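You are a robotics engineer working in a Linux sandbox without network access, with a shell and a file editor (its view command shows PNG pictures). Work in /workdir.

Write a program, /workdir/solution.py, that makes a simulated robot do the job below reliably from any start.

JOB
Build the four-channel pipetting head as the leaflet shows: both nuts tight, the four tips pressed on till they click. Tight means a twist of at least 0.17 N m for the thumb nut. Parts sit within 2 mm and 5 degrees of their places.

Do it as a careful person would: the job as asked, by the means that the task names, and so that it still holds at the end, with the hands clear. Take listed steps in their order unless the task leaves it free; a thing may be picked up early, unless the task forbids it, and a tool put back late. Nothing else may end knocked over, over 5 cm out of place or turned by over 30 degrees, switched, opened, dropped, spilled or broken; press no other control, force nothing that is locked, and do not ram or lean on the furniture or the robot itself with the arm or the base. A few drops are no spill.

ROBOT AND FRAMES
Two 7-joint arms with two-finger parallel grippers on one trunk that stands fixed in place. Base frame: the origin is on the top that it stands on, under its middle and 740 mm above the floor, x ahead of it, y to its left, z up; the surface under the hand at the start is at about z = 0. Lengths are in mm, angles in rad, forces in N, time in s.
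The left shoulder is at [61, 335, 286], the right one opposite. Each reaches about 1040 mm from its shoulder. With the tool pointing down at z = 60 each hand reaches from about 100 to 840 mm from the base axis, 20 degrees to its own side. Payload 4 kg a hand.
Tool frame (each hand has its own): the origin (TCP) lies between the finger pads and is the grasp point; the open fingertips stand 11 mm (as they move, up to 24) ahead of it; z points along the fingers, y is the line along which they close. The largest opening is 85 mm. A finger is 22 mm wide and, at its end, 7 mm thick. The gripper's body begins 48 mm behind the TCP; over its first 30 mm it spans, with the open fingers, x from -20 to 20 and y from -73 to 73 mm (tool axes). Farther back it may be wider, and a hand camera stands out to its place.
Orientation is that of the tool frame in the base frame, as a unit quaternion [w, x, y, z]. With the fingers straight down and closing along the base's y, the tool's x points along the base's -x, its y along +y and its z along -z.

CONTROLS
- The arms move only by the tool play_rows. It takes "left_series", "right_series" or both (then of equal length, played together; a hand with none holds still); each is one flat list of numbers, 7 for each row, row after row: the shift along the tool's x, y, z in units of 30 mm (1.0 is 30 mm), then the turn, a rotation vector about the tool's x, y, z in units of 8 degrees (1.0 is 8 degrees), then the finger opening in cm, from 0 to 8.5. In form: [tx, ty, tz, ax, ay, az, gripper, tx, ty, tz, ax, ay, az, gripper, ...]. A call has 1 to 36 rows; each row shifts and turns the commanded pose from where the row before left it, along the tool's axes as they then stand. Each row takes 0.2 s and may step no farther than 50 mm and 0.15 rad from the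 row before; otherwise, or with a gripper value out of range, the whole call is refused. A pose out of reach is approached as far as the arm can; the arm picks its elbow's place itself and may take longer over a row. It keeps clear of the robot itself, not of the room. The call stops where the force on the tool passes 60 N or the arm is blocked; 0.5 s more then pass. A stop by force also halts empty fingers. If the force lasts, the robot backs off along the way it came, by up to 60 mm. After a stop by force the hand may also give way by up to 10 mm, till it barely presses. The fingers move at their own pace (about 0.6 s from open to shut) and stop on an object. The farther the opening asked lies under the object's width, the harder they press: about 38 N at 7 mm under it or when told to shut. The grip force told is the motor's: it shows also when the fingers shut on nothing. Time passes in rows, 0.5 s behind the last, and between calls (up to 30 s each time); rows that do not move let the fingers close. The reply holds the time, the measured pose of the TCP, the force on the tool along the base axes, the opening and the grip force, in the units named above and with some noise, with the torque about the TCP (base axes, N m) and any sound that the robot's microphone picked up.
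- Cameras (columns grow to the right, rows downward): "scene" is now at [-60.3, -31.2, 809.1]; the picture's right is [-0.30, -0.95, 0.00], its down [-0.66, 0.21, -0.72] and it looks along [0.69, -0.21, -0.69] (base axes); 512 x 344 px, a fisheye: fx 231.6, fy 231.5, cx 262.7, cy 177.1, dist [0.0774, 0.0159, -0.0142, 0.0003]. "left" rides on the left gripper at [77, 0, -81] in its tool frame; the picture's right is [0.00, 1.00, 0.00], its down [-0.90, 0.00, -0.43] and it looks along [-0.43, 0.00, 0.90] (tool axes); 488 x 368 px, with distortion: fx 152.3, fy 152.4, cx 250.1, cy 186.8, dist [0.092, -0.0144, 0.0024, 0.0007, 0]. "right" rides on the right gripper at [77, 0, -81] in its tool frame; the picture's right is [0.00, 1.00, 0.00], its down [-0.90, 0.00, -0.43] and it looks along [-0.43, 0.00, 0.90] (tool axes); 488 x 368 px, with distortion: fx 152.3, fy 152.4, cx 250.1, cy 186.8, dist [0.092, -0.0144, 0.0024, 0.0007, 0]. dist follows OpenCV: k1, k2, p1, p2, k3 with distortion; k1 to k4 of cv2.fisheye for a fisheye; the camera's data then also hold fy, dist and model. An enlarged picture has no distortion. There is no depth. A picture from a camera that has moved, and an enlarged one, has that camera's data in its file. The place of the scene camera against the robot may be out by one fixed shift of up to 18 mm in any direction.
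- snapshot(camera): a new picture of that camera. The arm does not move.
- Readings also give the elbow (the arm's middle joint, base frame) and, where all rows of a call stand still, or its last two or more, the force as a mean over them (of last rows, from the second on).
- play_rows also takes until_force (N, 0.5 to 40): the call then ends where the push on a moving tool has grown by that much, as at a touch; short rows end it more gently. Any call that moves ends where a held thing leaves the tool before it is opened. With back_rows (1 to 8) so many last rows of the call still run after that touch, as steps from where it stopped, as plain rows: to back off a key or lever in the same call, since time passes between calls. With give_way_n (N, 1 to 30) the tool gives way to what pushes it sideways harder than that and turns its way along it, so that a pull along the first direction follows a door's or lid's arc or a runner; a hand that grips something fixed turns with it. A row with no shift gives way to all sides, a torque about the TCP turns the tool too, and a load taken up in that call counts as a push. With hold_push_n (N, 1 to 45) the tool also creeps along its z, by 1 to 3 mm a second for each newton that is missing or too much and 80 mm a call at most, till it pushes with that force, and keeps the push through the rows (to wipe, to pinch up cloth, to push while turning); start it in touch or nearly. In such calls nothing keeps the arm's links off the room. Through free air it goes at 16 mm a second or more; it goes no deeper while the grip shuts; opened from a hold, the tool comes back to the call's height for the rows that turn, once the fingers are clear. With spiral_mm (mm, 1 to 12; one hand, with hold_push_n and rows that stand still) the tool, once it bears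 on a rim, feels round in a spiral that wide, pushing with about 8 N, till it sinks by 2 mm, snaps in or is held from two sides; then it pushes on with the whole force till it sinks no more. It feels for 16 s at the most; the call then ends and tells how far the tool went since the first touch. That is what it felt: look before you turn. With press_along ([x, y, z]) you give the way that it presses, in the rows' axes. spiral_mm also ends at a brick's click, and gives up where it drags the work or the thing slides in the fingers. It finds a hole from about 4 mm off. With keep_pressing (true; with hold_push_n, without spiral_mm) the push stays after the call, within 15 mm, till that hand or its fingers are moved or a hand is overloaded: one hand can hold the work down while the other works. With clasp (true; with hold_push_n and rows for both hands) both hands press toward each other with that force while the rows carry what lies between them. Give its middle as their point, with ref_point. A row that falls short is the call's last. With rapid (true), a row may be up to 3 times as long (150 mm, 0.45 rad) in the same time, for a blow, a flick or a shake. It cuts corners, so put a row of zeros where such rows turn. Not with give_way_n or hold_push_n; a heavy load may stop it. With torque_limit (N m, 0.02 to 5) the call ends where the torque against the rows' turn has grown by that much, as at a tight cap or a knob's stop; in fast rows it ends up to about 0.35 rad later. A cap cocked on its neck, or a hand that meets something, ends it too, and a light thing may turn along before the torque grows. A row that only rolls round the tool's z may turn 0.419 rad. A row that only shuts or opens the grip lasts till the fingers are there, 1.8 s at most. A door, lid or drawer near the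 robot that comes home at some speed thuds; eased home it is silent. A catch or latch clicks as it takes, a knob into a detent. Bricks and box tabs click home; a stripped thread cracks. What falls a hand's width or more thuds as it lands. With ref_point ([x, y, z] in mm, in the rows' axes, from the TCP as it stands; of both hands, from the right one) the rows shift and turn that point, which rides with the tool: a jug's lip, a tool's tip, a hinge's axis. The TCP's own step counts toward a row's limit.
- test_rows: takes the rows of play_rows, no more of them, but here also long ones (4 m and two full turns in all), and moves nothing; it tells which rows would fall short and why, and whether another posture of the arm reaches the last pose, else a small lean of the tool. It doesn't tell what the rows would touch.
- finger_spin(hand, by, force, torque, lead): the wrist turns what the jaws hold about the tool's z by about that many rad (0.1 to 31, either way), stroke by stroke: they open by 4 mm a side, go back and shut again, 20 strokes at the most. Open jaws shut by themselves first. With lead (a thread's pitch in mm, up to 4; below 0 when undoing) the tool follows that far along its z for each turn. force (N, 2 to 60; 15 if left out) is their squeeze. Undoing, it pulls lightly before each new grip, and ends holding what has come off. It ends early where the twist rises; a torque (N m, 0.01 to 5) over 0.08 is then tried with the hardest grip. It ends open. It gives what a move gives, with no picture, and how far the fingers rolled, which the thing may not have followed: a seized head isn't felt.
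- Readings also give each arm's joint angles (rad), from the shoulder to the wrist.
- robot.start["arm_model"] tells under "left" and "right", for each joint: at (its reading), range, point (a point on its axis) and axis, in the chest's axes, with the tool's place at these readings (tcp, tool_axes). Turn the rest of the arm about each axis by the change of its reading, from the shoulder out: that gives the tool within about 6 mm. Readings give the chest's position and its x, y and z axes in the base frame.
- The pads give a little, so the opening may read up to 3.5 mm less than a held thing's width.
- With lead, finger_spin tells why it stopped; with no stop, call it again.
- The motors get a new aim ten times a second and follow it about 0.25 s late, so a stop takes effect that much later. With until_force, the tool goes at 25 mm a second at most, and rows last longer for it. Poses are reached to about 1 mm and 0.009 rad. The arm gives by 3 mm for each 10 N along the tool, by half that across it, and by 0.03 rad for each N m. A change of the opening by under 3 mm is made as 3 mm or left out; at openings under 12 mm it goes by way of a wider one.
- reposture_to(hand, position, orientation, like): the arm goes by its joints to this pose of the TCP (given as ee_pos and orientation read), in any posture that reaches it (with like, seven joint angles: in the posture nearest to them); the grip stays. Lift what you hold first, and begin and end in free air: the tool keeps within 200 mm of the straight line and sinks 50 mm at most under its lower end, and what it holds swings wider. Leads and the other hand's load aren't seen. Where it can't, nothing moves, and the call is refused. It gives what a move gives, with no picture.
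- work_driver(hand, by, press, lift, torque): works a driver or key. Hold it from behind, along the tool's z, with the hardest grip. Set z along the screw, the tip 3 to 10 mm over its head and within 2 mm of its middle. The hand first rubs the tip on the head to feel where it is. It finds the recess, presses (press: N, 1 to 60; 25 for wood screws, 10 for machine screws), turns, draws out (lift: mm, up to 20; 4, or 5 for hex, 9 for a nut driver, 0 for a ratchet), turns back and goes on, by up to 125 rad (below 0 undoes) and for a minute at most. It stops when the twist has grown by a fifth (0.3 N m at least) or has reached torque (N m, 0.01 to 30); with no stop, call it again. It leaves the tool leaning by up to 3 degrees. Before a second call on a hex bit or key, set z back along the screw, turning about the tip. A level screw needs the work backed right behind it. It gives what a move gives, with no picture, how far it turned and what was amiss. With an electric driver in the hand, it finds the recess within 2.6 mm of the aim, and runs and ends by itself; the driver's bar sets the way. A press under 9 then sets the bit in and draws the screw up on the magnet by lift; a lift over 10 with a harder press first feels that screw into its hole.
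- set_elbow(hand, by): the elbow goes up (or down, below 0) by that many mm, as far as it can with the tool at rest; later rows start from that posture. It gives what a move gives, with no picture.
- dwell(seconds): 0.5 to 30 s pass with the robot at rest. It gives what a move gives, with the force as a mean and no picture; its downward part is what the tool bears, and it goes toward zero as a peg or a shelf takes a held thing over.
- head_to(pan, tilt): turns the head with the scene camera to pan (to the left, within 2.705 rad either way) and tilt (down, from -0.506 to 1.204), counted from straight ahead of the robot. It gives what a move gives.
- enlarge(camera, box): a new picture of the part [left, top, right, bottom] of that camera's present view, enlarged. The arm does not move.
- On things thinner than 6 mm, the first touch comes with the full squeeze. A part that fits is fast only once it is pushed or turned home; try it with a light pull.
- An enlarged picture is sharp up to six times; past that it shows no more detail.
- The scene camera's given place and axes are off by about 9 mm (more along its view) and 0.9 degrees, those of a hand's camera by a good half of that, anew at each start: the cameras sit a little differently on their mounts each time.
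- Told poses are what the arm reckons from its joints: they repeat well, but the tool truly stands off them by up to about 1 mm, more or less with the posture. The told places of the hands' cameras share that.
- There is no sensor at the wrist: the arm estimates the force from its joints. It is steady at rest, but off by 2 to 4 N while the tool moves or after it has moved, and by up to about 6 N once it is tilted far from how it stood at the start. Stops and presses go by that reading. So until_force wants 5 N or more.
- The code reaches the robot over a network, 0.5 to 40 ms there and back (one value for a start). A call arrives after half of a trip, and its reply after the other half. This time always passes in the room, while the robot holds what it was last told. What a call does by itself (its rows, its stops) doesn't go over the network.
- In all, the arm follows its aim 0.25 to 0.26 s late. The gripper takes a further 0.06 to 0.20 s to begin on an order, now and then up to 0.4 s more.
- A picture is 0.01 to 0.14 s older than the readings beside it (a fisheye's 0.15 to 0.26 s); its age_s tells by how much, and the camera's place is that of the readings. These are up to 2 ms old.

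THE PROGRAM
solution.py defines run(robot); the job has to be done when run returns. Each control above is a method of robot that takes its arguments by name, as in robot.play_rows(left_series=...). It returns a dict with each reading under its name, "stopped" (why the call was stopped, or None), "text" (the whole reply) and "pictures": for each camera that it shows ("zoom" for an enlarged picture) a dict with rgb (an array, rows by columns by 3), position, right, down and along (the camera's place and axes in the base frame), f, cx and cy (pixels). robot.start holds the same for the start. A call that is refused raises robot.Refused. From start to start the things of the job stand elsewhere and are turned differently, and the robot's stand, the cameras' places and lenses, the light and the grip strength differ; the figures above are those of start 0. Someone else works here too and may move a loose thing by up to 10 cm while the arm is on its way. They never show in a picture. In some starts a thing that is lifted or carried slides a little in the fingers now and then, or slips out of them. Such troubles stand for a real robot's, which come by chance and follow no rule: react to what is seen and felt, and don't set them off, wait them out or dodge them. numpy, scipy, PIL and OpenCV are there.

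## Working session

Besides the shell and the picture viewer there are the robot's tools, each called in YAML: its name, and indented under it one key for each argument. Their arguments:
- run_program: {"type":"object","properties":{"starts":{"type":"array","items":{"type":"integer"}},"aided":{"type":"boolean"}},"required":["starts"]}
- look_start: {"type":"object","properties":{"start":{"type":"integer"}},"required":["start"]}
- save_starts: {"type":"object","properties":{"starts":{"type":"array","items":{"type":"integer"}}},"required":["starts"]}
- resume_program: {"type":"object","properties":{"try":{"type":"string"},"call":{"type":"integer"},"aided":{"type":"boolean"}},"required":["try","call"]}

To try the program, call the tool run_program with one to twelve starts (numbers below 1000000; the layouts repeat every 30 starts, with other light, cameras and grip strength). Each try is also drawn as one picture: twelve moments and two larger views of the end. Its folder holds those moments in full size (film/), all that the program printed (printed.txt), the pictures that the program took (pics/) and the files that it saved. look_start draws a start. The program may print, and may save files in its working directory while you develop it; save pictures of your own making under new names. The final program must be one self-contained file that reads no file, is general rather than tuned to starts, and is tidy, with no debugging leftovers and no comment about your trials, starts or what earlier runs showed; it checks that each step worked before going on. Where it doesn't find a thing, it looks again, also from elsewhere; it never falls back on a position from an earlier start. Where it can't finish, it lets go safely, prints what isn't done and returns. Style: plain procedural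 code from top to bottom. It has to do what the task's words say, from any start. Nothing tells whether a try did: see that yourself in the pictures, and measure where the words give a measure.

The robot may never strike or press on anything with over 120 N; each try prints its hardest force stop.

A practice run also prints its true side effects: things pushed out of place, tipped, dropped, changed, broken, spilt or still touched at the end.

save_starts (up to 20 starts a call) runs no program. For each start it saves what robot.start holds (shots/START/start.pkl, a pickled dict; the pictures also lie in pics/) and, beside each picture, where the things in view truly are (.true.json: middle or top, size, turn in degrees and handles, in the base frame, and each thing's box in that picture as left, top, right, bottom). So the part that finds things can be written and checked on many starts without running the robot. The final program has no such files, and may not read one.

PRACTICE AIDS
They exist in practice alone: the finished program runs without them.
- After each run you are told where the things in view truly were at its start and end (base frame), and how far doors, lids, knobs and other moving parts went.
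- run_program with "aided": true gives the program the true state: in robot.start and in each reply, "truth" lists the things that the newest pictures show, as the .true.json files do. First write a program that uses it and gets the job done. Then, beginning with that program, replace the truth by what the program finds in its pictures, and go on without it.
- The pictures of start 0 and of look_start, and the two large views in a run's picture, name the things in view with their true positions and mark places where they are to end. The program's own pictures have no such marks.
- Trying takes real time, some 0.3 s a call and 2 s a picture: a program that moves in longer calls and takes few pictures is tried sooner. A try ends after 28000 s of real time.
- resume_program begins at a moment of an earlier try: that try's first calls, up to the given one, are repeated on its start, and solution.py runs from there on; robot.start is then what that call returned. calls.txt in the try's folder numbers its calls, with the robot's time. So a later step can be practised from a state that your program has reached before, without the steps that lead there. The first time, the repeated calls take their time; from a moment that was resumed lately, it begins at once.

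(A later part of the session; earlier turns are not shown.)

```bash
cd /workdir && wc -l src/*.py dev/z_*.py && cat src/a_head.py src/b_motion.py
```

```text
  200 src/a_head.py
  308 src/b_motion.py
  344 src/c_vision.py
  126 src/d_survey.py
  151 src/e_plan.py
  321 src/f_handle.py
  183 src/g_run.py
  139 dev/z_log.py
    6 dev/z_smoke.py
   11 dev/z_state.py
   25 dev/z_tip.py
 1814 total
"""Builds the four-channel pipetting head.

The scene camera finds the things, each hand's camera is calibrated on the head's foot, and then every part is
looked at from near by, gripped, checked in the hand, put in its place by feel and checked there.
Lengths are in mm, angles in rad, and poses are 4 x 4 matrices in the robot's base frame.
"""
from contextlib import suppress
from functools import lru_cache, reduce
from itertools import product
from types import SimpleNamespace

import cv2
import numpy as np
from scipy.spatial.transform import Rotation

HANDS = ("left", "right")
SIDE = {"left": 1, "right": -1}
UP = np.array([0.0, 0.0, 1.0])
SHOULDER = {hand: np.array([60.0, 330.0 * SIDE[hand], 286.0]) for hand in HANDS}
UPPER_ARM, FOREARM, WRIST_TO_TCP = 421.0, 314.0, 310.0

# The leaflet's steps: each kind of part, its places along the head's foot and the height at which it sits there.
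CHANNELS = (-40.5, -13.5, 13.5, 40.5)
STUDS = (-78.0, 78.0)
PLACES = {"piston": CHANNELS, "guide": (0.0,), "ring": CHANNELS, "cylinder": CHANNELS, "clamp": (0.0,), "nut": STUDS,
          "tip": CHANNELS}
SEAT = {"piston": 20.0, "guide": 62.0, "ring": 70.0, "cylinder": 79.0, "clamp": 120.0, "nut": 128.0, "tip": 128.0}
MOUTH = {"piston": 30.0, "guide": 141.5, "ring": 103.0, "cylinder": 103.0, "clamp": 142.5, "nut": 141.5, "tip": 142.5}
NAME = {"piston": "piston", "guide": "guide plate", "ring": "seal ring", "cylinder": "cylinder", "clamp": "clamp plate",
        "nut": "thumb nut", "tip": "tip"}
FALLS_BACK = {"ring": 0.55, "nut": 0.35}
FIRST_TOUCH = {"nut": 5.3, "tip": 3.7}
THREAD_PITCH, NUT_TORQUE, LAST_TORQUE = 1.0, 0.2, 0.28
MOST_TILT = 0.03

# Where the pads may press on a part: its width there, the lowest and highest height, and heights to aim at.
GRIP = {"piston": (8.0, 22, 80, (66,)), "ring": (15.4, 0, 9, (4.5,)), "cylinder": (16.0, 0, 41, (30, 20)),
        "nut": (24.0, 4, 14, (9,)), "tip": (11.6, 12, 34, (25.5,)), "guide": (30.0, 0, 8, (4,)), "clamp": (30.0, 0, 8, (4,))}
SPARE, HOVER, MOST_LEAN = 10.0, 45.0, 0.55

# Round parts as (radius, height) outlines, from the foot outward, up and in again.
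PROFILE = {
    "piston": [(0, 0), (7, 0), (7, 16), (4, 16), (4, 80.5), (2.6, 83), (0, 83)],
    "ring": [(4.3, 0.8), (5, 0), (7.6, 0), (7.6, 9), (5, 9), (4.3, 8.2)],
    "cylinder": [(0, 32), (4.3, 32), (4.3, 1), (5.3, 0), (8, 0), (8, 41), (4.4, 41), (4.4, 55.5), (3, 63.3), (0, 63.3)],
    "nut": [(3, 0.9), (3.9, 0), (8, 0), (8, 4), (11.9, 4), (11.9, 14), (3.1, 14)],
    "tip": [(0, 16), (4.7, 16), (4.7, 0), (6.2, 0), (6.2, 16), (5.6, 16), (4.9, 42), (0.8, 84), (0, 84)],
}
PLATE_HOLES = {"guide": (5.6, 6.0), "clamp": (5.4, 3.8)}
RACK_PLACES = [(x, y) for x in (-63, -21, 21, 63) for y in (-25, 25)]
IN_RACK = {"piston": 4.0, "tip": 12.0}
ON_STAND = 14.0
TABLE_REACH = (560.0, 365.0)

# The room that things take, as rounded prisms: middle x and y, half length, half width, corner radius, foot, top.
SOLIDS = {
    "piston": [(0, 0, 0, 0, 7, 0, 16), (0, 0, 0, 0, 4, 16, 83)],
    "ring": [(0, 0, 0, 0, 7.6, 0, 9)],
    "cylinder": [(0, 0, 0, 0, 8, 0, 41), (0, 0, 0, 0, 4.4, 41, 63.3)],
    "nut": [(0, 0, 0, 0, 12, 0, 14)],
    "tip": [(0, 0, 0, 0, 6.2, 0, 16), (0, 0, 0, 0, 5.4, 16, 50), (0, 0, 0, 0, 3, 50, 84)],
    "guide": [(0, 0, 92, 15, 0, 0, 8)],
    "clamp": [(0, 0, 92, 15, 0, 0, 8)],
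    "base": [(0, 0, 115, 40, 0, 0, 8), (0, 0, 92, 18, 0, 8, 30), *[(x, 0, 0, 0, 6.3, 30, 62) for x in STUDS],
             *[(x, 0, 0, 0, 4.4, 62, 141.5) for x in STUDS]],
    "rack": [(0, 0, 90, 50, 0, 0, 12), *[(x, y, 0, 0, 3.5, 12, 24) for x, y in RACK_PLACES]],
    "stand": [(-60, 0, 5, 53, 0, 0, 14), (60, 0, 5, 53, 0, 0, 14), (0, 0, 60, 10, 0, 0, 6)],
    "leaflet": [(0, 148.5, 212, 150, 0, -120, 0)],
    "wall": [(0, 150, 700, 150, 0, 0, 900)],
    "table": [(0, 0, 1500, 1500, 0, -100, 0)],
    "robot": [(0, 0, 0, 0, 55, 0, 45), (0, 0, 0, 0, 30, 45, 330), (2, 0, 72, 22, 4, 105, 142),
              (60, 330, 0, 0, 52, 0, 345), (60, -330, 0, 0, 52, 0, 345)],
}
SUPPORTS = ("table", "base", "rack", "stand")

# Colours against the table's: ranges of log(red / green), log(blue / green) and log(brightness).
SLATE = ((-0.25, 0.1), (0.06, 0.32), (-3, 0.15))
TINT = {
    "piston": [((-0.2, 0.25), (-0.3, 0.25), (-3, 3))],
    "cylinder": [((-0.15, 0.25), (-0.35, 0.06), (-1.3, 3)), ((-0.15, 0.2), (-0.3, 0.2), (-0.1, 3))],
    "ring": [((0.35, 3), (-0.5, 0.4), (-3, 3))],
    "nut": [((-0.25, 0.6), (-3, -0.33), (-3, 3)), ((-0.25, 0.2), (-3, 0.05), (0.4, 3))],
    "tip": [((-3, -0.18), (0.25, 3), (-3, 3))],
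    "guide": [((-3, -0.3), (-3, 0.05), (-3, 3))],
    "clamp": [((-0.2, 0.15), (0.0, 0.32), (-3, -0.4))],
    "base": [SLATE],
    "rack": [SLATE],
    "leaflet": [((-0.15, 0.1), (0.0, 0.2), (0.0, 3))],
    "wall": [((0.0, 0.3), (-0.4, -0.08), (-3, 0.1))],
}


class Trouble(Exception):
    """A step went wrong; the job may try it again."""


# ---------------------------------------------------------------- geometry

def frame(position=(0, 0, 0), turn=(0, 0, 0)):
    pose = np.eye(4)
    pose[:3, :3] = Rotation.from_rotvec(turn).as_matrix()
    pose[:3, 3] = position
    return pose


def spin(angle):
    return frame(turn=(0, 0, angle))


def inverse(pose):
    back = np.eye(4)
    back[:3, :3] = pose[:3, :3].T
    back[:3, 3] = -pose[:3, 3] @ pose[:3, :3]
    return back


def apply(pose, points):
    return np.asarray(points, float) @ pose[:3, :3].T + pose[:3, 3]


def shifted(pose, by):
    moved = np.array(pose)
    moved[..., :3, 3] += by
    return moved


def turn_of(pose):
    return Rotation.from_matrix(pose[:3, :3]).as_rotvec()


def size_of(vectors):
    return np.linalg.norm(vectors, axis=-1)


def unit(vectors):
    return vectors / (size_of(vectors)[..., None] + 1e-12)


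def heading(vector):
    return np.arctan2(vector[1], vector[0])


def tilt_of(pose):
    return np.arccos(np.clip(pose[..., 2, 2], -1, 1))


def blend(start, end, share):
    pose = start @ frame(turn=share * turn_of(inverse(start) @ end))
    pose[:3, 3] = start[:3, 3] + share * (end[:3, 3] - start[:3, 3])
    return pose


def height_of(kind):
    return max(solid[6] for solid in SOLIDS[kind])


def middle_of(kind, pose):
    return apply(pose, height_of(kind) / 2 * UP)


@lru_cache(None)
def rim_of(solid, shrink=1.0):
    """Points round the foot and round the top of a solid."""
    x, y, length, width, radius, foot, top = solid
    angle = np.arange(16) * np.pi / 8
    out = np.column_stack([np.cos(angle), np.sin(angle)])
    flat = [x, y] + shrink * (out / np.abs(out).max(axis=1, keepdims=True) * [length, width] + out * radius)
    return np.vstack([np.column_stack([flat, np.full(16, z)]) for z in (foot, top)])


def lowest_point(kind, pose):
    return apply(pose, np.vstack([rim_of(solid) for solid in SOLIDS[kind]]))[:, 2].min()


def right_way_up(kind, pose):
    """Of the two poses of a ring, which is the same at both ends, the one that points up."""
    return pose @ frame(height_of(kind) * UP, (np.pi, 0, 0)) if kind == "ring" and pose[2, 2] < 0 else pose


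def add_thing(job, kind, pose, seen_by=None):
    """Notes a thing. A loose one is noted with the camera that saw it, a fixed or mounted one without."""
    thing = SimpleNamespace(kind=kind, pose=right_way_up(kind, pose), seen_by=seen_by, solids=SOLIDS[kind])
    job.things.append(thing)
    return thing


def lose(job, thing):
    """Strikes a thing off the list, and notes where to look for it first."""
    job.things = [other for other in job.things if other is not thing]
    job.lost_at = thing.pose[:3, 3]


def things_of(job, kind):
    return [thing for thing in job.things if thing.kind == kind]


def loose(job, kind):
    return [thing for thing in things_of(job, kind) if thing.seen_by]


# ---------------------------------------------------------------- the arms and the room they need

def arm_shape(hand, position, pointing):
    """With the elbow up: the way from the shoulder to the wrist, and the forearm's direction."""
    reach = position - WRIST_TO_TCP * pointing - SHOULDER[hand]
    span = size_of(reach)
    bend = np.arccos(np.clip((span ** 2 - UPPER_ARM ** 2 - FOREARM ** 2) / (2 * UPPER_ARM * FOREARM), -1, 1))
    slope = np.arccos(reach[..., 2] / span) + np.arctan2(UPPER_ARM * np.sin(bend), FOREARM + UPPER_ARM * np.cos(bend))
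    return reach, unit(reach * [1, 1, 0]) * np.sin(slope)[..., None] + UP * np.cos(slope)[..., None]


def roll_of(hand, poses):
    """The last joint's angle: 0 where the camera is on the outside of the wrist's bend."""
    forearm = arm_shape(hand, poses[..., :3, 3], poses[..., :3, 2])[1]
    return np.arctan2((forearm * poses[..., :3, 1]).sum(-1), (forearm * poses[..., :3, 0]).sum(-1))


def tool_pose(hand, position, roll, pointing=-UP):
    position, pointing = np.array(position, float), unit(np.array(pointing, float))
    aside = unit(np.cross(pointing, arm_shape(hand, position, pointing)[1]))
    pose = np.eye(4)
    pose[:3] = np.column_stack([np.cross(aside, pointing), aside, pointing, position])
    return pose @ spin(-roll)


def strain(hand, poses):
    """How near the poses lie to the arm's limits: 0 where it is at ease, 1 or more where it cannot go."""
    pointing = poses[..., :3, 2]
    reach, forearm = arm_shape(hand, poses[..., :3, 3], pointing)
    kink = np.arccos(np.clip((forearm * pointing).sum(-1), -1, 1))
    twist = np.arccos(np.clip((unit(np.cross(forearm, pointing)) * unit(np.cross(UP, reach))).sum(-1), -1, 1))
    return np.max([0 * kink, (320 - size_of(reach)) / 65, (size_of(reach) - 620) / 100, (220 - size_of(reach[..., :2])) / 120,
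                   (kink - 1.7) / 0.28, (0.6 - kink) / 0.35, (twist - 1.0) / 0.9,
                   (np.abs(roll_of(hand, poses)) - 1.7) / 1.0], axis=0)


def fingertip(opening):
    return np.interp(opening, (16, 30, 45, 85), (24.2, 23.4, 22, 11))


@lru_cache(None)
def gripper_balls(opening):
    """The gripper and the wrist as balls (x, y, z, radius) in the tool frame."""
    inner, tip = opening / 2, fingertip(opening - 10)
    finger = [(x, inner + 3.2, z, 3.2) for x in (-7.8, -2.6, 2.6, 7.8) for z in np.linspace(tip - 3.2, -10, 6)]
    finger += [(x, inner + y, tip, 0) for x in (-11, 11) for y in (0, 6.5)]
    finger += [(x, inner + 13, z, 0) for x in (-8, 8) for z in np.linspace(tip - 7, -19, 6)]
    finger += [(0, inner + 6.5, z, 6.5) for z in np.linspace(tip - 12, -19, 4)]
    finger += [(0, inner + 6, -32, 15), (0, inner + 19, -32, 15), (0, inner + 22, -52, 20), (0, 50, -70, 21),
               (0, 25, -67, 20), (0, 20, -90, 27), (63, 30, -153, 23)]
    finger += [(-43, 4, -95, 13), (-43, 4, -108, 13), (-55, 5, -83, 0), *[(-55, 15, z, 0) for z in (-83, -101, -120)]]
    middle = [(0, 0, -67, 20), (0, 0, -120, 43), (0, 0, -155, 45), (82, 0, -98, 25), (55, 0, -115, 20),
              (63, 0, -153, 23), *[(0, 0, z, 55) for z in (-200, -245, -290, -325)]]
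    return np.vstack([finger, np.array(finger) * [1, -1, 1, 1], middle])


def part_balls(kind, hold):
    """A held part as balls in the tool frame."""
    if kind not in PROFILE:
        balls = np.array([(x, y, 4, 4) for x in np.linspace(-88, 88, 23) for y in (-11, 11)])
    else:
        balls = np.array([(0, 0, z, radius) for *_, radius, foot, top in SOLIDS[kind] for z in np.linspace(foot, top, 4)])
        balls[:, 2] = np.clip(balls[:, 2], balls[:, 3], height_of(kind) - balls[:, 3])
    return np.column_stack([apply(hold, balls[:, :3]), balls[:, 3]])


def arm_links(job, hand):
    """An arm as it stands, as things."""
    tool = measured(job, hand)
    joints = [SHOULDER[hand], np.array(job.reading[hand + "_elbow"]), apply(tool, -WRIST_TO_TCP * UP), tool[:3, 3]]
    links = []
    for start, end, radius in zip(joints, joints[1:], (65, 55, 80)):
        along = unit(end - start)
        pose = frame(start, unit(np.cross(UP, along)) * np.arccos(np.clip(along[2], -1, 1)))
        links.append(SimpleNamespace(kind="robot", pose=pose, seen_by=None,
                                     solids=[(0, 0, 0, 0, radius, -30, size_of(end - start) + 30)]))
    return links


def gaps(things, poses, balls, most=30.0):
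    """For each solid of the things near by and each pose of the balls, the least gap between them."""
    points = (np.einsum("nij,kj->nki", poses[:, :3, :3], balls[:, :3]) + poses[:, None, :3, 3]).reshape(-1, 3)
    radii = np.tile(balls[:, 3], len(poses))
    low, high = points.T - radii - most, points.T + radii + most
    least = [np.full(len(poses), most)]
    for thing in things:
        doubt = 25.0 if thing.kind == "wall" else 1.5 if thing.seen_by else 0.0
        corners = apply(thing.pose, np.vstack([rim_of(solid) for solid in thing.solids]))
        within = (low < corners.max(axis=0)[:, None] + doubt) & (high > corners.min(axis=0)[:, None] - doubt)
        near = np.flatnonzero(within[0] & within[1] & within[2])
        local = apply(inverse(thing.pose), points[near])
        for x, y, length, width, radius, foot, top in thing.solids if len(near) else ():
            over = np.abs(local[:, :2] - [x, y]) - [length, width]
            side = size_of(np.maximum(over, 0)) + np.minimum(over.max(axis=1), 0) - radius - doubt
            end = np.maximum(foot - local[:, 2], local[:, 2] - top)
            gap = np.full(len(points), most)
            gap[near] = np.hypot(np.maximum(side, 0), np.maximum(end, 0)) + np.minimum(np.maximum(side, end), 0) - radii[near]
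            least.append(gap.reshape(len(poses), len(balls)).min(axis=1))
    return np.array(least)


def room_at(things, points, most=30.0):
    """How far each point lies from the nearest of the things."""
    return gaps(things, shifted(np.tile(np.eye(4), (len(points), 1, 1)), points), np.zeros((1, 4)), most).min(axis=0)


# ---------------------------------------------------------------- moving the hands

def measured(job, hand):
    w, x, y, z = job.reading[hand + "_orientation"]
    return frame(job.reading[hand + "_ee_pos"], Rotation.from_quat([x, y, z, w]).as_rotvec())


def series(job, hand, path):
    rows, at = [], job.aim[hand]
    for pose in path:
        step = inverse(at) @ pose
        rows += [*(step[:3, 3] / 30), *(turn_of(step) / np.radians(8)), job.opening[hand] / 10]
        at = pose
    return {hand + "_series": [float(value) for value in rows]}


def play(job, hand, path, rest=0, **options):
    """Plays a row for each pose, then still rows. Tells why the robot stopped, or None."""
    path = list(path) + [path[-1] if len(path) else job.aim[hand]] * rest
    for first in range(0, len(path), 36):
        part = path[first:first + 36]
        job.reading = job.robot.play_rows(**series(job, hand, part), **options)
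        job.aim[hand] = part[-1]
        if job.reading["stopped"] or options.keys() & {"hold_push_n", "give_way_n"}:
            job.aim[hand] = measured(job, hand)
            return job.reading["stopped"]
    return None


def steps(start, end, step):
    """Poses along a straight way, in even steps."""
    count = int(np.ceil(max(size_of(end[:3, 3] - start[:3, 3]) / step, size_of(turn_of(inverse(start) @ end)) / 0.05, 0.1)))
    return [blend(start, end, (index + 1) / count) for index in range(count)]


def swing(hand, start, end, step=36.0, turn=0.11):
    """Poses along a straight way, gently begun and ended, on which the last joint turns evenly."""
    first, last = [np.array([*pose[:3, 3], *pose[:3, 2], roll_of(hand, pose)]) for pose in (start, end)]
    shares = np.linspace(0, 1, 13)
    marks = [tool_pose(hand, at[:3], at[6], at[3:6]) for at in first + shares[:, None] * (last - first)]
    effort = np.cumsum([0] + [max(size_of(move[:3, 3]) / step, size_of(turn_of(move)) / turn, 1e-3)
                              for move in (inverse(one) @ other for one, other in zip(marks, marks[1:]))])
    paces = np.cumsum([0.4, *[1] * int(effort[-1]), 0.6, *[0.25] * int(effort[-1] > 0.5)])
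    shares = np.interp(paces / paces[-1] * effort[-1], effort, shares)
    return [tool_pose(hand, at[:3], at[6], at[3:6]) for at in first + shares[:, None] * (last - first)]


def move(job, hand, path, rest=0):
    """Goes along a path through free air and checks that the hand has arrived."""
    stopped = play(job, hand, path, rest)
    for allowed in (3, 3, 7):
        off = inverse(path[-1]) @ measured(job, hand)
        if not stopped and size_of(off[:3, 3]) < allowed and size_of(turn_of(off)) < allowed / 100:
            job.aim[hand] = blend(path[-1], measured(job, hand), 0.4 if rest else 0.0)
            return
        stopped = stopped or play(job, hand, [], 3)
    job.aim[hand] = measured(job, hand)
    raise Trouble(f"the {hand} hand did not get to {np.round(path[-1][:3, 3])} ({stopped or 'out of reach'})")


def feel_toward(job, hand, goal, force, step=3.0):
    """Goes slowly toward the goal till it touches something. Tells how far short of it the hand has stayed."""
    if size_of(goal[:3, 3] - job.aim[hand][:3, 3]) > 0.2:
        play(job, hand, steps(job.aim[hand], goal, step), until_force=force)
    return size_of(goal[:3, 3] - measured(job, hand)[:3, 3])


def set_fingers(job, hand, opening):
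    job.opening[hand] = opening
    play(job, hand, [], 3)
    return job.reading[hand + "_opening"]


def other_hand(hand):
    return HANDS[1 - HANDS.index(hand)]


def load_of(job, hand):
    """The gripper and what it holds, as balls."""
    held = job.held and job.held.hand == hand
    return np.vstack([gripper_balls(job.opening[hand]), *([part_balls(job.held.kind, job.held.hold)] if held else [])])


def clearance(job, hand, poses):
    """The room that the hand has at each pose. It needs less from the robot, which keeps clear of itself."""
    robot = things_of(job, "robot") + arm_links(job, other_hand(hand))
    room = gaps([thing for thing in job.things if thing.kind != "robot"], np.array(poses), load_of(job, hand))
    return np.minimum(room.min(axis=0), gaps(robot, np.array(poses), load_of(job, hand)).min(axis=0) * 4 + 16)


def arch(job, hand, start, goal):
    """The lowest way that goes up, across and down with room to spare, or None. A long way also stays over
    whatever part may stand unnoticed on the table."""
    lowest = min(start[2, 3], goal[2, 3])
    if size_of((goal - start)[:2, 3]) > 110:
        lowest = max(lowest, 90 + load_of(job, hand)[:, 2:].sum(axis=1).max())
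    for height in range(int(lowest), 470, 20):
        corners = [start, *[shifted(pose, max(0, height - pose[2, 3]) * UP) for pose in (start, goal)], goal]
        across = np.array([corners[1], *swing(hand, corners[1], corners[2], 12.0, 0.07)])
        share = np.minimum(np.arange(len(across)), np.arange(len(across))[::-1])
        at_ease = strain(hand, across).max() < max(1.08, strain(hand, start) + 0.05)
        if at_ease and np.all(clearance(job, hand, across) > np.minimum(4 + 3 * share, 20)):
            upright = [clearance(job, hand, [low, *steps(low, high, 8.0)]) for low, high in (corners[:2], corners[:1:-1])]
            if all(room.min() > min(1.0, room[0] - 1.0) for room in upright):
                return [pose for one, other in zip(corners, corners[1:]) if not np.allclose(one, other, atol=1e-3)
                        for pose in swing(hand, one, other)] or [goal]
    return None


def way_out(job, hand, pose):
    """The pose a little to one side of this one from which the hand can rise most freely."""
    asides = [shifted(pose, (90 * np.cos(yaw), 90 * np.sin(yaw), 15)) for yaw in np.arange(12) * np.pi / 6]
    columns = [np.array([shifted(aside, rise * UP) for rise in range(0, 200, 20)]) for aside in asides]
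    columns.sort(key=lambda column: 25 * strain(hand, column).max() - clearance(job, hand, column).min())
    return next((column[0] for column in columns[:6] if arch(job, hand, pose, column[0])), pose)


def robot_agrees(job, hand, path):
    """Asks the robot whether its joints and its own body let the hand follow a path."""
    marks = path[::-1][::int(np.ceil(len(path) / 36))][::-1]
    try:
        return "would fall short" not in job.robot.test_rows(**series(job, hand, marks))["text"]
    except job.robot.Refused:
        return True


def route(job, hand, goal, beyond=None):
    """A free path to the goal, from which the hand can also go straight on to the pose beyond; or None.
    It leaves the parking pose by the ready pose, and tight corners sideways."""
    if goal is not job.ready[hand]:
        park(job, other_hand(hand))
    if is_parked(job, hand):
        start, lead = job.ready[hand], swing(hand, job.aim[hand], job.ready[hand])
    else:
        raise_elbow(job, hand)
        start, lead = job.aim[hand], []
    for detour in range(3):
        stops = [way_out(job, hand, start), *[job.ready[hand]] * (detour - 1), way_out(job, hand, goal)] if detour else []
        legs = [arch(job, hand, *ends) for ends in zip([start, *stops], [*stops, goal])]
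        if all(legs):
            path = sum(legs, lead)
            if robot_agrees(job, hand, path + (steps(goal, beyond, 15.0) if beyond is not None else [])):
                return path
    return None


def raise_elbow(job, hand):
    """Brings the elbow back up if it has drifted aside of the upright plane through the shoulder and the wrist."""
    tool = measured(job, hand)
    aside = unit(np.cross(UP, arm_shape(hand, tool[:3, 3], tool[:3, 2])[0]))
    if abs((job.reading[hand + "_elbow"] - SHOULDER[hand]) @ aside) > 130 and job.aim[hand] is not job.raised_at:
        job.reading = job.robot.set_elbow(hand=hand, by=200)
        job.aim[hand] = job.raised_at = measured(job, hand)


def is_parked(job, hand):
    return size_of(job.aim[hand][:3, 3] - job.parking[hand][:3, 3]) < 20


def travel(job, hand, goal, rest=3):
    path = route(job, hand, goal)
    if path is None:
        raise Trouble(f"the {hand} hand has no free way to {np.round(goal[:3, 3])}")
    move(job, hand, path, rest)


def unwind(job, hand, goal):
    """Takes an arm by its joints to a pose in free air, into the posture that has the elbow up."""
    x, y, z, w = Rotation.from_matrix(goal[:3, :3]).as_quat()
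    like = [-SIDE[hand] * float(heading(goal[:3, 3] - SHOULDER[hand])), 0, 0, 1.4, 0, 1.3, 0]
    job.reading = job.robot.reposture_to(hand=hand, position=goal[:3, 3].tolist(), like=like,
                                         orientation=[float(part) for part in (w, x, y, z)])
    job.aim[hand] = measured(job, hand)


def park(job, hand):
    """Takes an arm out of the way; one that is stuck first feels its way back and up."""
    if is_parked(job, hand):
        return
    try:
        travel(job, hand, job.ready[hand], 0)
    except Trouble:
        feel_toward(job, hand, job.aim[hand] @ frame(-40 * UP), 15, 5.0)
        feel_toward(job, hand, shifted(job.aim[hand], max(0, 380 - job.aim[hand][2, 3]) * UP), 15, 5.0)
        job.aim[hand] = measured(job, hand)
        if job.aim[hand][2, 3] < 280:
            raise
        unwind(job, hand, job.ready[hand])
    unwind(job, hand, job.parking[hand])


def raise_the_arms(job):
    """Parks both arms high over the table, each toward where its hand began, since no wall stands that way."""
    bearings = {hand: heading(job.aim[hand][:3, 3] - SHOULDER[hand]) for hand in HANDS}
    crowding = max(0, bearings["right"] - bearings["left"] - 0.8) / 2
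    for hand in HANDS:
        around = frame(SHOULDER[hand] * [1, 1, 0], (bearings[hand] + SIDE[hand] * crowding) * UP)
        job.parking[hand] = tool_pose(hand, apply(around, (460, 0, 810)), 0, around[:3, :3] @ (1, 0, -0.3))
        job.ready[hand] = tool_pose(hand, apply(around, (330, 0, 380)), 0)
        move(job, hand, steps(job.aim[hand], shifted(job.aim[hand], max(1, 380 - job.aim[hand][2, 3]) * UP), 20))
        unwind(job, hand, job.ready[hand])
        move(job, hand, swing(hand, job.aim[hand], job.parking[hand]))
```

```bash
cd /workdir && cat src/e_plan.py
```

```text
# ---------------------------------------------------------------- choosing grips and places
# A hold is a part's pose in the tool frame. A goal is (cost, pose of the part).

def hold_at(kind, lean, pad, height):
    """The hold in which the part's axis, leaning between the pads, meets a point (x, z) of them at this height."""
    return frame((pad[0], 0, pad[1]), (0, lean, 0)) @ frame(turn=(np.pi, 0, 0)) @ frame(-height * UP)


def lean_of(hold):
    return np.arctan2(-hold[0, 2], -hold[2, 2])


@lru_cache(None)
def holds(kind):
    """The ways to hold a part, as (cost, hold), the plainest and firmest first."""
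    width, low, high, heights = GRIP[kind]
    leans = sorted({sign * lean for sign in (-1, 1) for lean in (0, 0.25, 0.5, 0.8, 1.05, 1.3, 1.57, 2.1, 2.35)})
    found = []
    for lean, height, aside, depth in product(leans, heights, (0, -4, 4, -7, 7), (2, 3.2, 5, 8, 12)):
        hold = hold_at(kind, lean, (aside, fingertip(width) - depth), height)
        line = apply(hold, np.outer(np.linspace(low, high, 60), UP))
        contact = (high - low) * np.mean((np.abs(line[:, 0]) < 11) & (line[:, 2] > -13) & (line[:, 2] < fingertip(width)))
        if contact > 4.5:
            found.append((1.6 * abs(lean) + 0.08 * abs(aside) + 3 * max(0, 1 - contact / min(high - low, 22)), hold))
    return sorted(found, key=lambda entry: entry[0])


def hardship(hand, poses, opening, things, moves=((0, 0),)):
    """The cost of each tool pose, together with the poses so many mm (back, up) from it; endless where one is barred."""
    costs = np.where(tilt_of(poses) > np.pi - 1.1, 0.0, np.inf)
    for back, up in moves:
        moved = shifted(poses, up * UP - back * poses[:, :3, 2])
        strains = strain(hand, moved)
        costs += np.where(strains < 0.97, 2 * strains ** 2 / len(moves), np.inf)
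        left = np.isfinite(costs)
        if left.any():
            gap = gaps(things, moved[left], gripper_balls(opening))
            costs[left] += np.where(gap.min(axis=0) > 0.7, np.exp(-gap / 4).sum(axis=0) * (0.3 if back or up else 1), np.inf)
    return costs


def tool_poses(job, hand, kind, hold, goals, things):
    """The tool poses at which a part in this hold is at one of the goals, as (cost, pose), the easiest first."""
    grips = np.array([spin(angle) @ inverse(hold) for angle in np.arange(0, 6.28, np.pi / (16 if kind in PROFILE else 1))])
    poses = np.concatenate([pose @ grips for _, pose in goals])
    costs = np.repeat([cost for cost, _ in goals], len(grips)) + hardship(
        hand, poses, GRIP[kind][0] + SPARE, things, ((0, 0), (20, 0), (HOVER, 0), (0, 20), (0, 50), (HOVER, 50)))
    poses, costs = poses[np.isfinite(costs)], costs[np.isfinite(costs)]
    if len(poses):
        sight = np.column_stack([np.linspace((9, 0, -2), (60, 0, -50 - HOVER), 9), np.full(9, 3)])
        costs += 0.6 * (gaps(things, poses, sight).min(axis=0) < 0)
        costs += 0.1 * size_of(poses[:, :3, 0] - job.aim[hand][:3, 0])
    return [(costs[index], poses[index]) for index in np.argsort(costs)]


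def seat_of(base, kind, place):
    return base @ frame((place, 0, SEAT[kind]))


def free_spots(job, things):
    """A few places on the bare table that have room around them and are easy to reach."""
    base = things_of(job, "base")[0].pose
    spots = apply(base, [(x, y, 0) for x in range(-450, 451, 25) for y in range(-250, 251, 25)])
    room = room_at([thing for thing in things if thing.kind != "table"], spots + 12 * UP, 120.0)
    spots, room = spots[room > 40], room[room > 40]
    costs = [min(strain(hand, tool_pose(hand, spot + 30 * UP, 0)) for hand in HANDS) for spot in spots]
    costs += size_of(spots - base[:3, 3]) / 300 + np.maximum(0, 200 - spots[:, 0]) / 100 - room / 70
    chosen = []
    while len(chosen) < 5 and np.isfinite(costs).any():
        chosen.append(spots[costs.argmin()])
        costs[size_of(spots - chosen[-1]) < 100] = np.inf
    return chosen


def standing_goals(kind, spots):
    """Poses in which a part stands on the table, or from which a squat one falls onto its foot."""
    ways = [(0, spin(yaw)) for yaw in ((0,) if kind in PROFILE else (0, 1, 2))]
    if kind in ("ring", "nut"):
        ways += [(drop / 2, frame(drop * UP)) for drop in (3, 7)]
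        ways += [(2, frame(5.5 * UP, yaw * UP) @ frame(turn=(0, FALLS_BACK[kind], 0))) for yaw in np.arange(8) * np.pi / 4]
    if kind == "ring":
        ways += [(cost, way @ frame(height_of(kind) * UP, (np.pi, 0, 0))) for cost, way in ways]
    return [(cost, shifted(way, spot)) for spot in spots for cost, way in ways]


def lying_goals(job, kind, spots, things):
    """Poses in which a part lies on the table so that a leaning hand can take it, to stand it up."""
    goals = []
    for spot, yaw in product(spots, np.arange(8) * np.pi / 4):
        pose = frame(spot + (SOLIDS[kind][0][4] + 1) * UP, (0, 0, yaw)) @ frame(turn=(0, np.pi / 2, 0))
        pose = pose @ frame(-height_of(kind) / 2 * UP)
        hold = hold_at(kind, -0.8, (7, fingertip(GRIP[kind][0]) - 2), GRIP[kind][3][0])
        costs = [cost for hand in HANDS for cost, _ in tool_poses(job, hand, kind, hold, [(0, pose)], things)]
        goals += [(2 * min(costs), pose)] if costs else []
    return sorted(goals, key=lambda goal: goal[0])[:12]


def plans_for(job, thing, goals, most_lean):
    """Ways to take a thing up that let the hand put it at one of the goals, the cheapest first."""
    things, plans = [other for other in job.things if other is not thing], []
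    for effort, hold in holds(thing.kind):
        if plans and effort + 1.2 > min(plan.cost for plan in plans):
            break
        for hand in HANDS if goals and abs(lean_of(hold)) < most_lean else ():
            grasps = tool_poses(job, hand, thing.kind, hold, [(0, thing.pose)], things)
            grasps = [(cost, pose) for cost, pose in grasps
                      if not any(np.abs((pose - barred)[:3] / [1, 1, 1, 60]).max() < 0.3 for barred in job.barred[hand])]
            for put_cost, _ in tool_poses(job, hand, thing.kind, hold, goals, things)[:1] if grasps else ():
                cost = effort + grasps[0][0] + 0.5 * put_cost - 0.4 * (thing.seen_by == hand)
                plans.append(SimpleNamespace(cost=cost, hand=hand, grasp=grasps[0][1], goals=goals))
    return sorted(plans, key=lambda plan: plan.cost)


def best_plan(job, thing, seat):
    """Straight to its seat, if one is given and that can be done; else to stand it on a free spot, or to lay it there."""
    kind, things = thing.kind, [other for other in job.things if other is not thing]
    plans = plans_for(job, thing, [(0, seat)], MOST_LEAN) if seat is not None and tilt_of(thing.pose) < 0.1 else []
    direct = bool(plans)
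    if not direct:
        spots = free_spots(job, things)
        plans = plans_for(job, thing, standing_goals(kind, spots), np.pi if kind == "ring" else 1.1)
        if not plans and kind in PROFILE and tilt_of(thing.pose) > 0.5:
            plans = plans_for(job, thing, lying_goals(job, kind, spots, things), np.pi)
    return SimpleNamespace(**vars(plans[0]), thing=thing, direct=direct) if plans else None


def go_to_easiest(job, choices, rest=3):
    """Takes a hand to the cheapest of the (cost, hand, pose) that it can get to, and tells which hand."""
    for cost, hand, pose in sorted(choices, key=lambda choice: choice[0])[:8]:
        path = np.isfinite(cost) and route(job, hand, pose)
        if path:
            move(job, hand, path, rest)
            return hand
    raise Trouble("no hand can get there")


def look_from_above(job, point, width, hands=HANDS):
    """A picture of a place from whichever hand has the easiest clear view of it."""
    ways = [-UP] + [(slant * np.cos(yaw), slant * np.sin(yaw), -1) for slant in (0.3, 0.7) for yaw in np.arange(8) * np.pi / 4]
    choices = []
    for hand in hands:
        eye = job.mount[hand][:3, 3]
        poses = np.array([tool_pose(hand, point, roll, way) @ frame(-eye - 300 * UP)
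                          for way in ways for roll in (-1.4, -0.7, 0, 0.7, 1.4)])
        sight = np.column_stack([eye + np.outer(np.linspace(0, 200, 11), UP), np.linspace(5, 45, 11)])
        costs = hardship(hand, poses, job.opening[hand], job.things) + 2 * (np.pi - tilt_of(poses)) ** 2
        costs += 2 * (gaps(job.things, poses, sight).min(axis=0) < 0) + size_of(poses[:, :3, 3] - job.aim[hand][:3, 3]) / 700
        choices += [(cost, hand, pose) for cost, pose in zip(costs, poses)]
    return look_at(job, go_to_easiest(job, choices), point, width)
```

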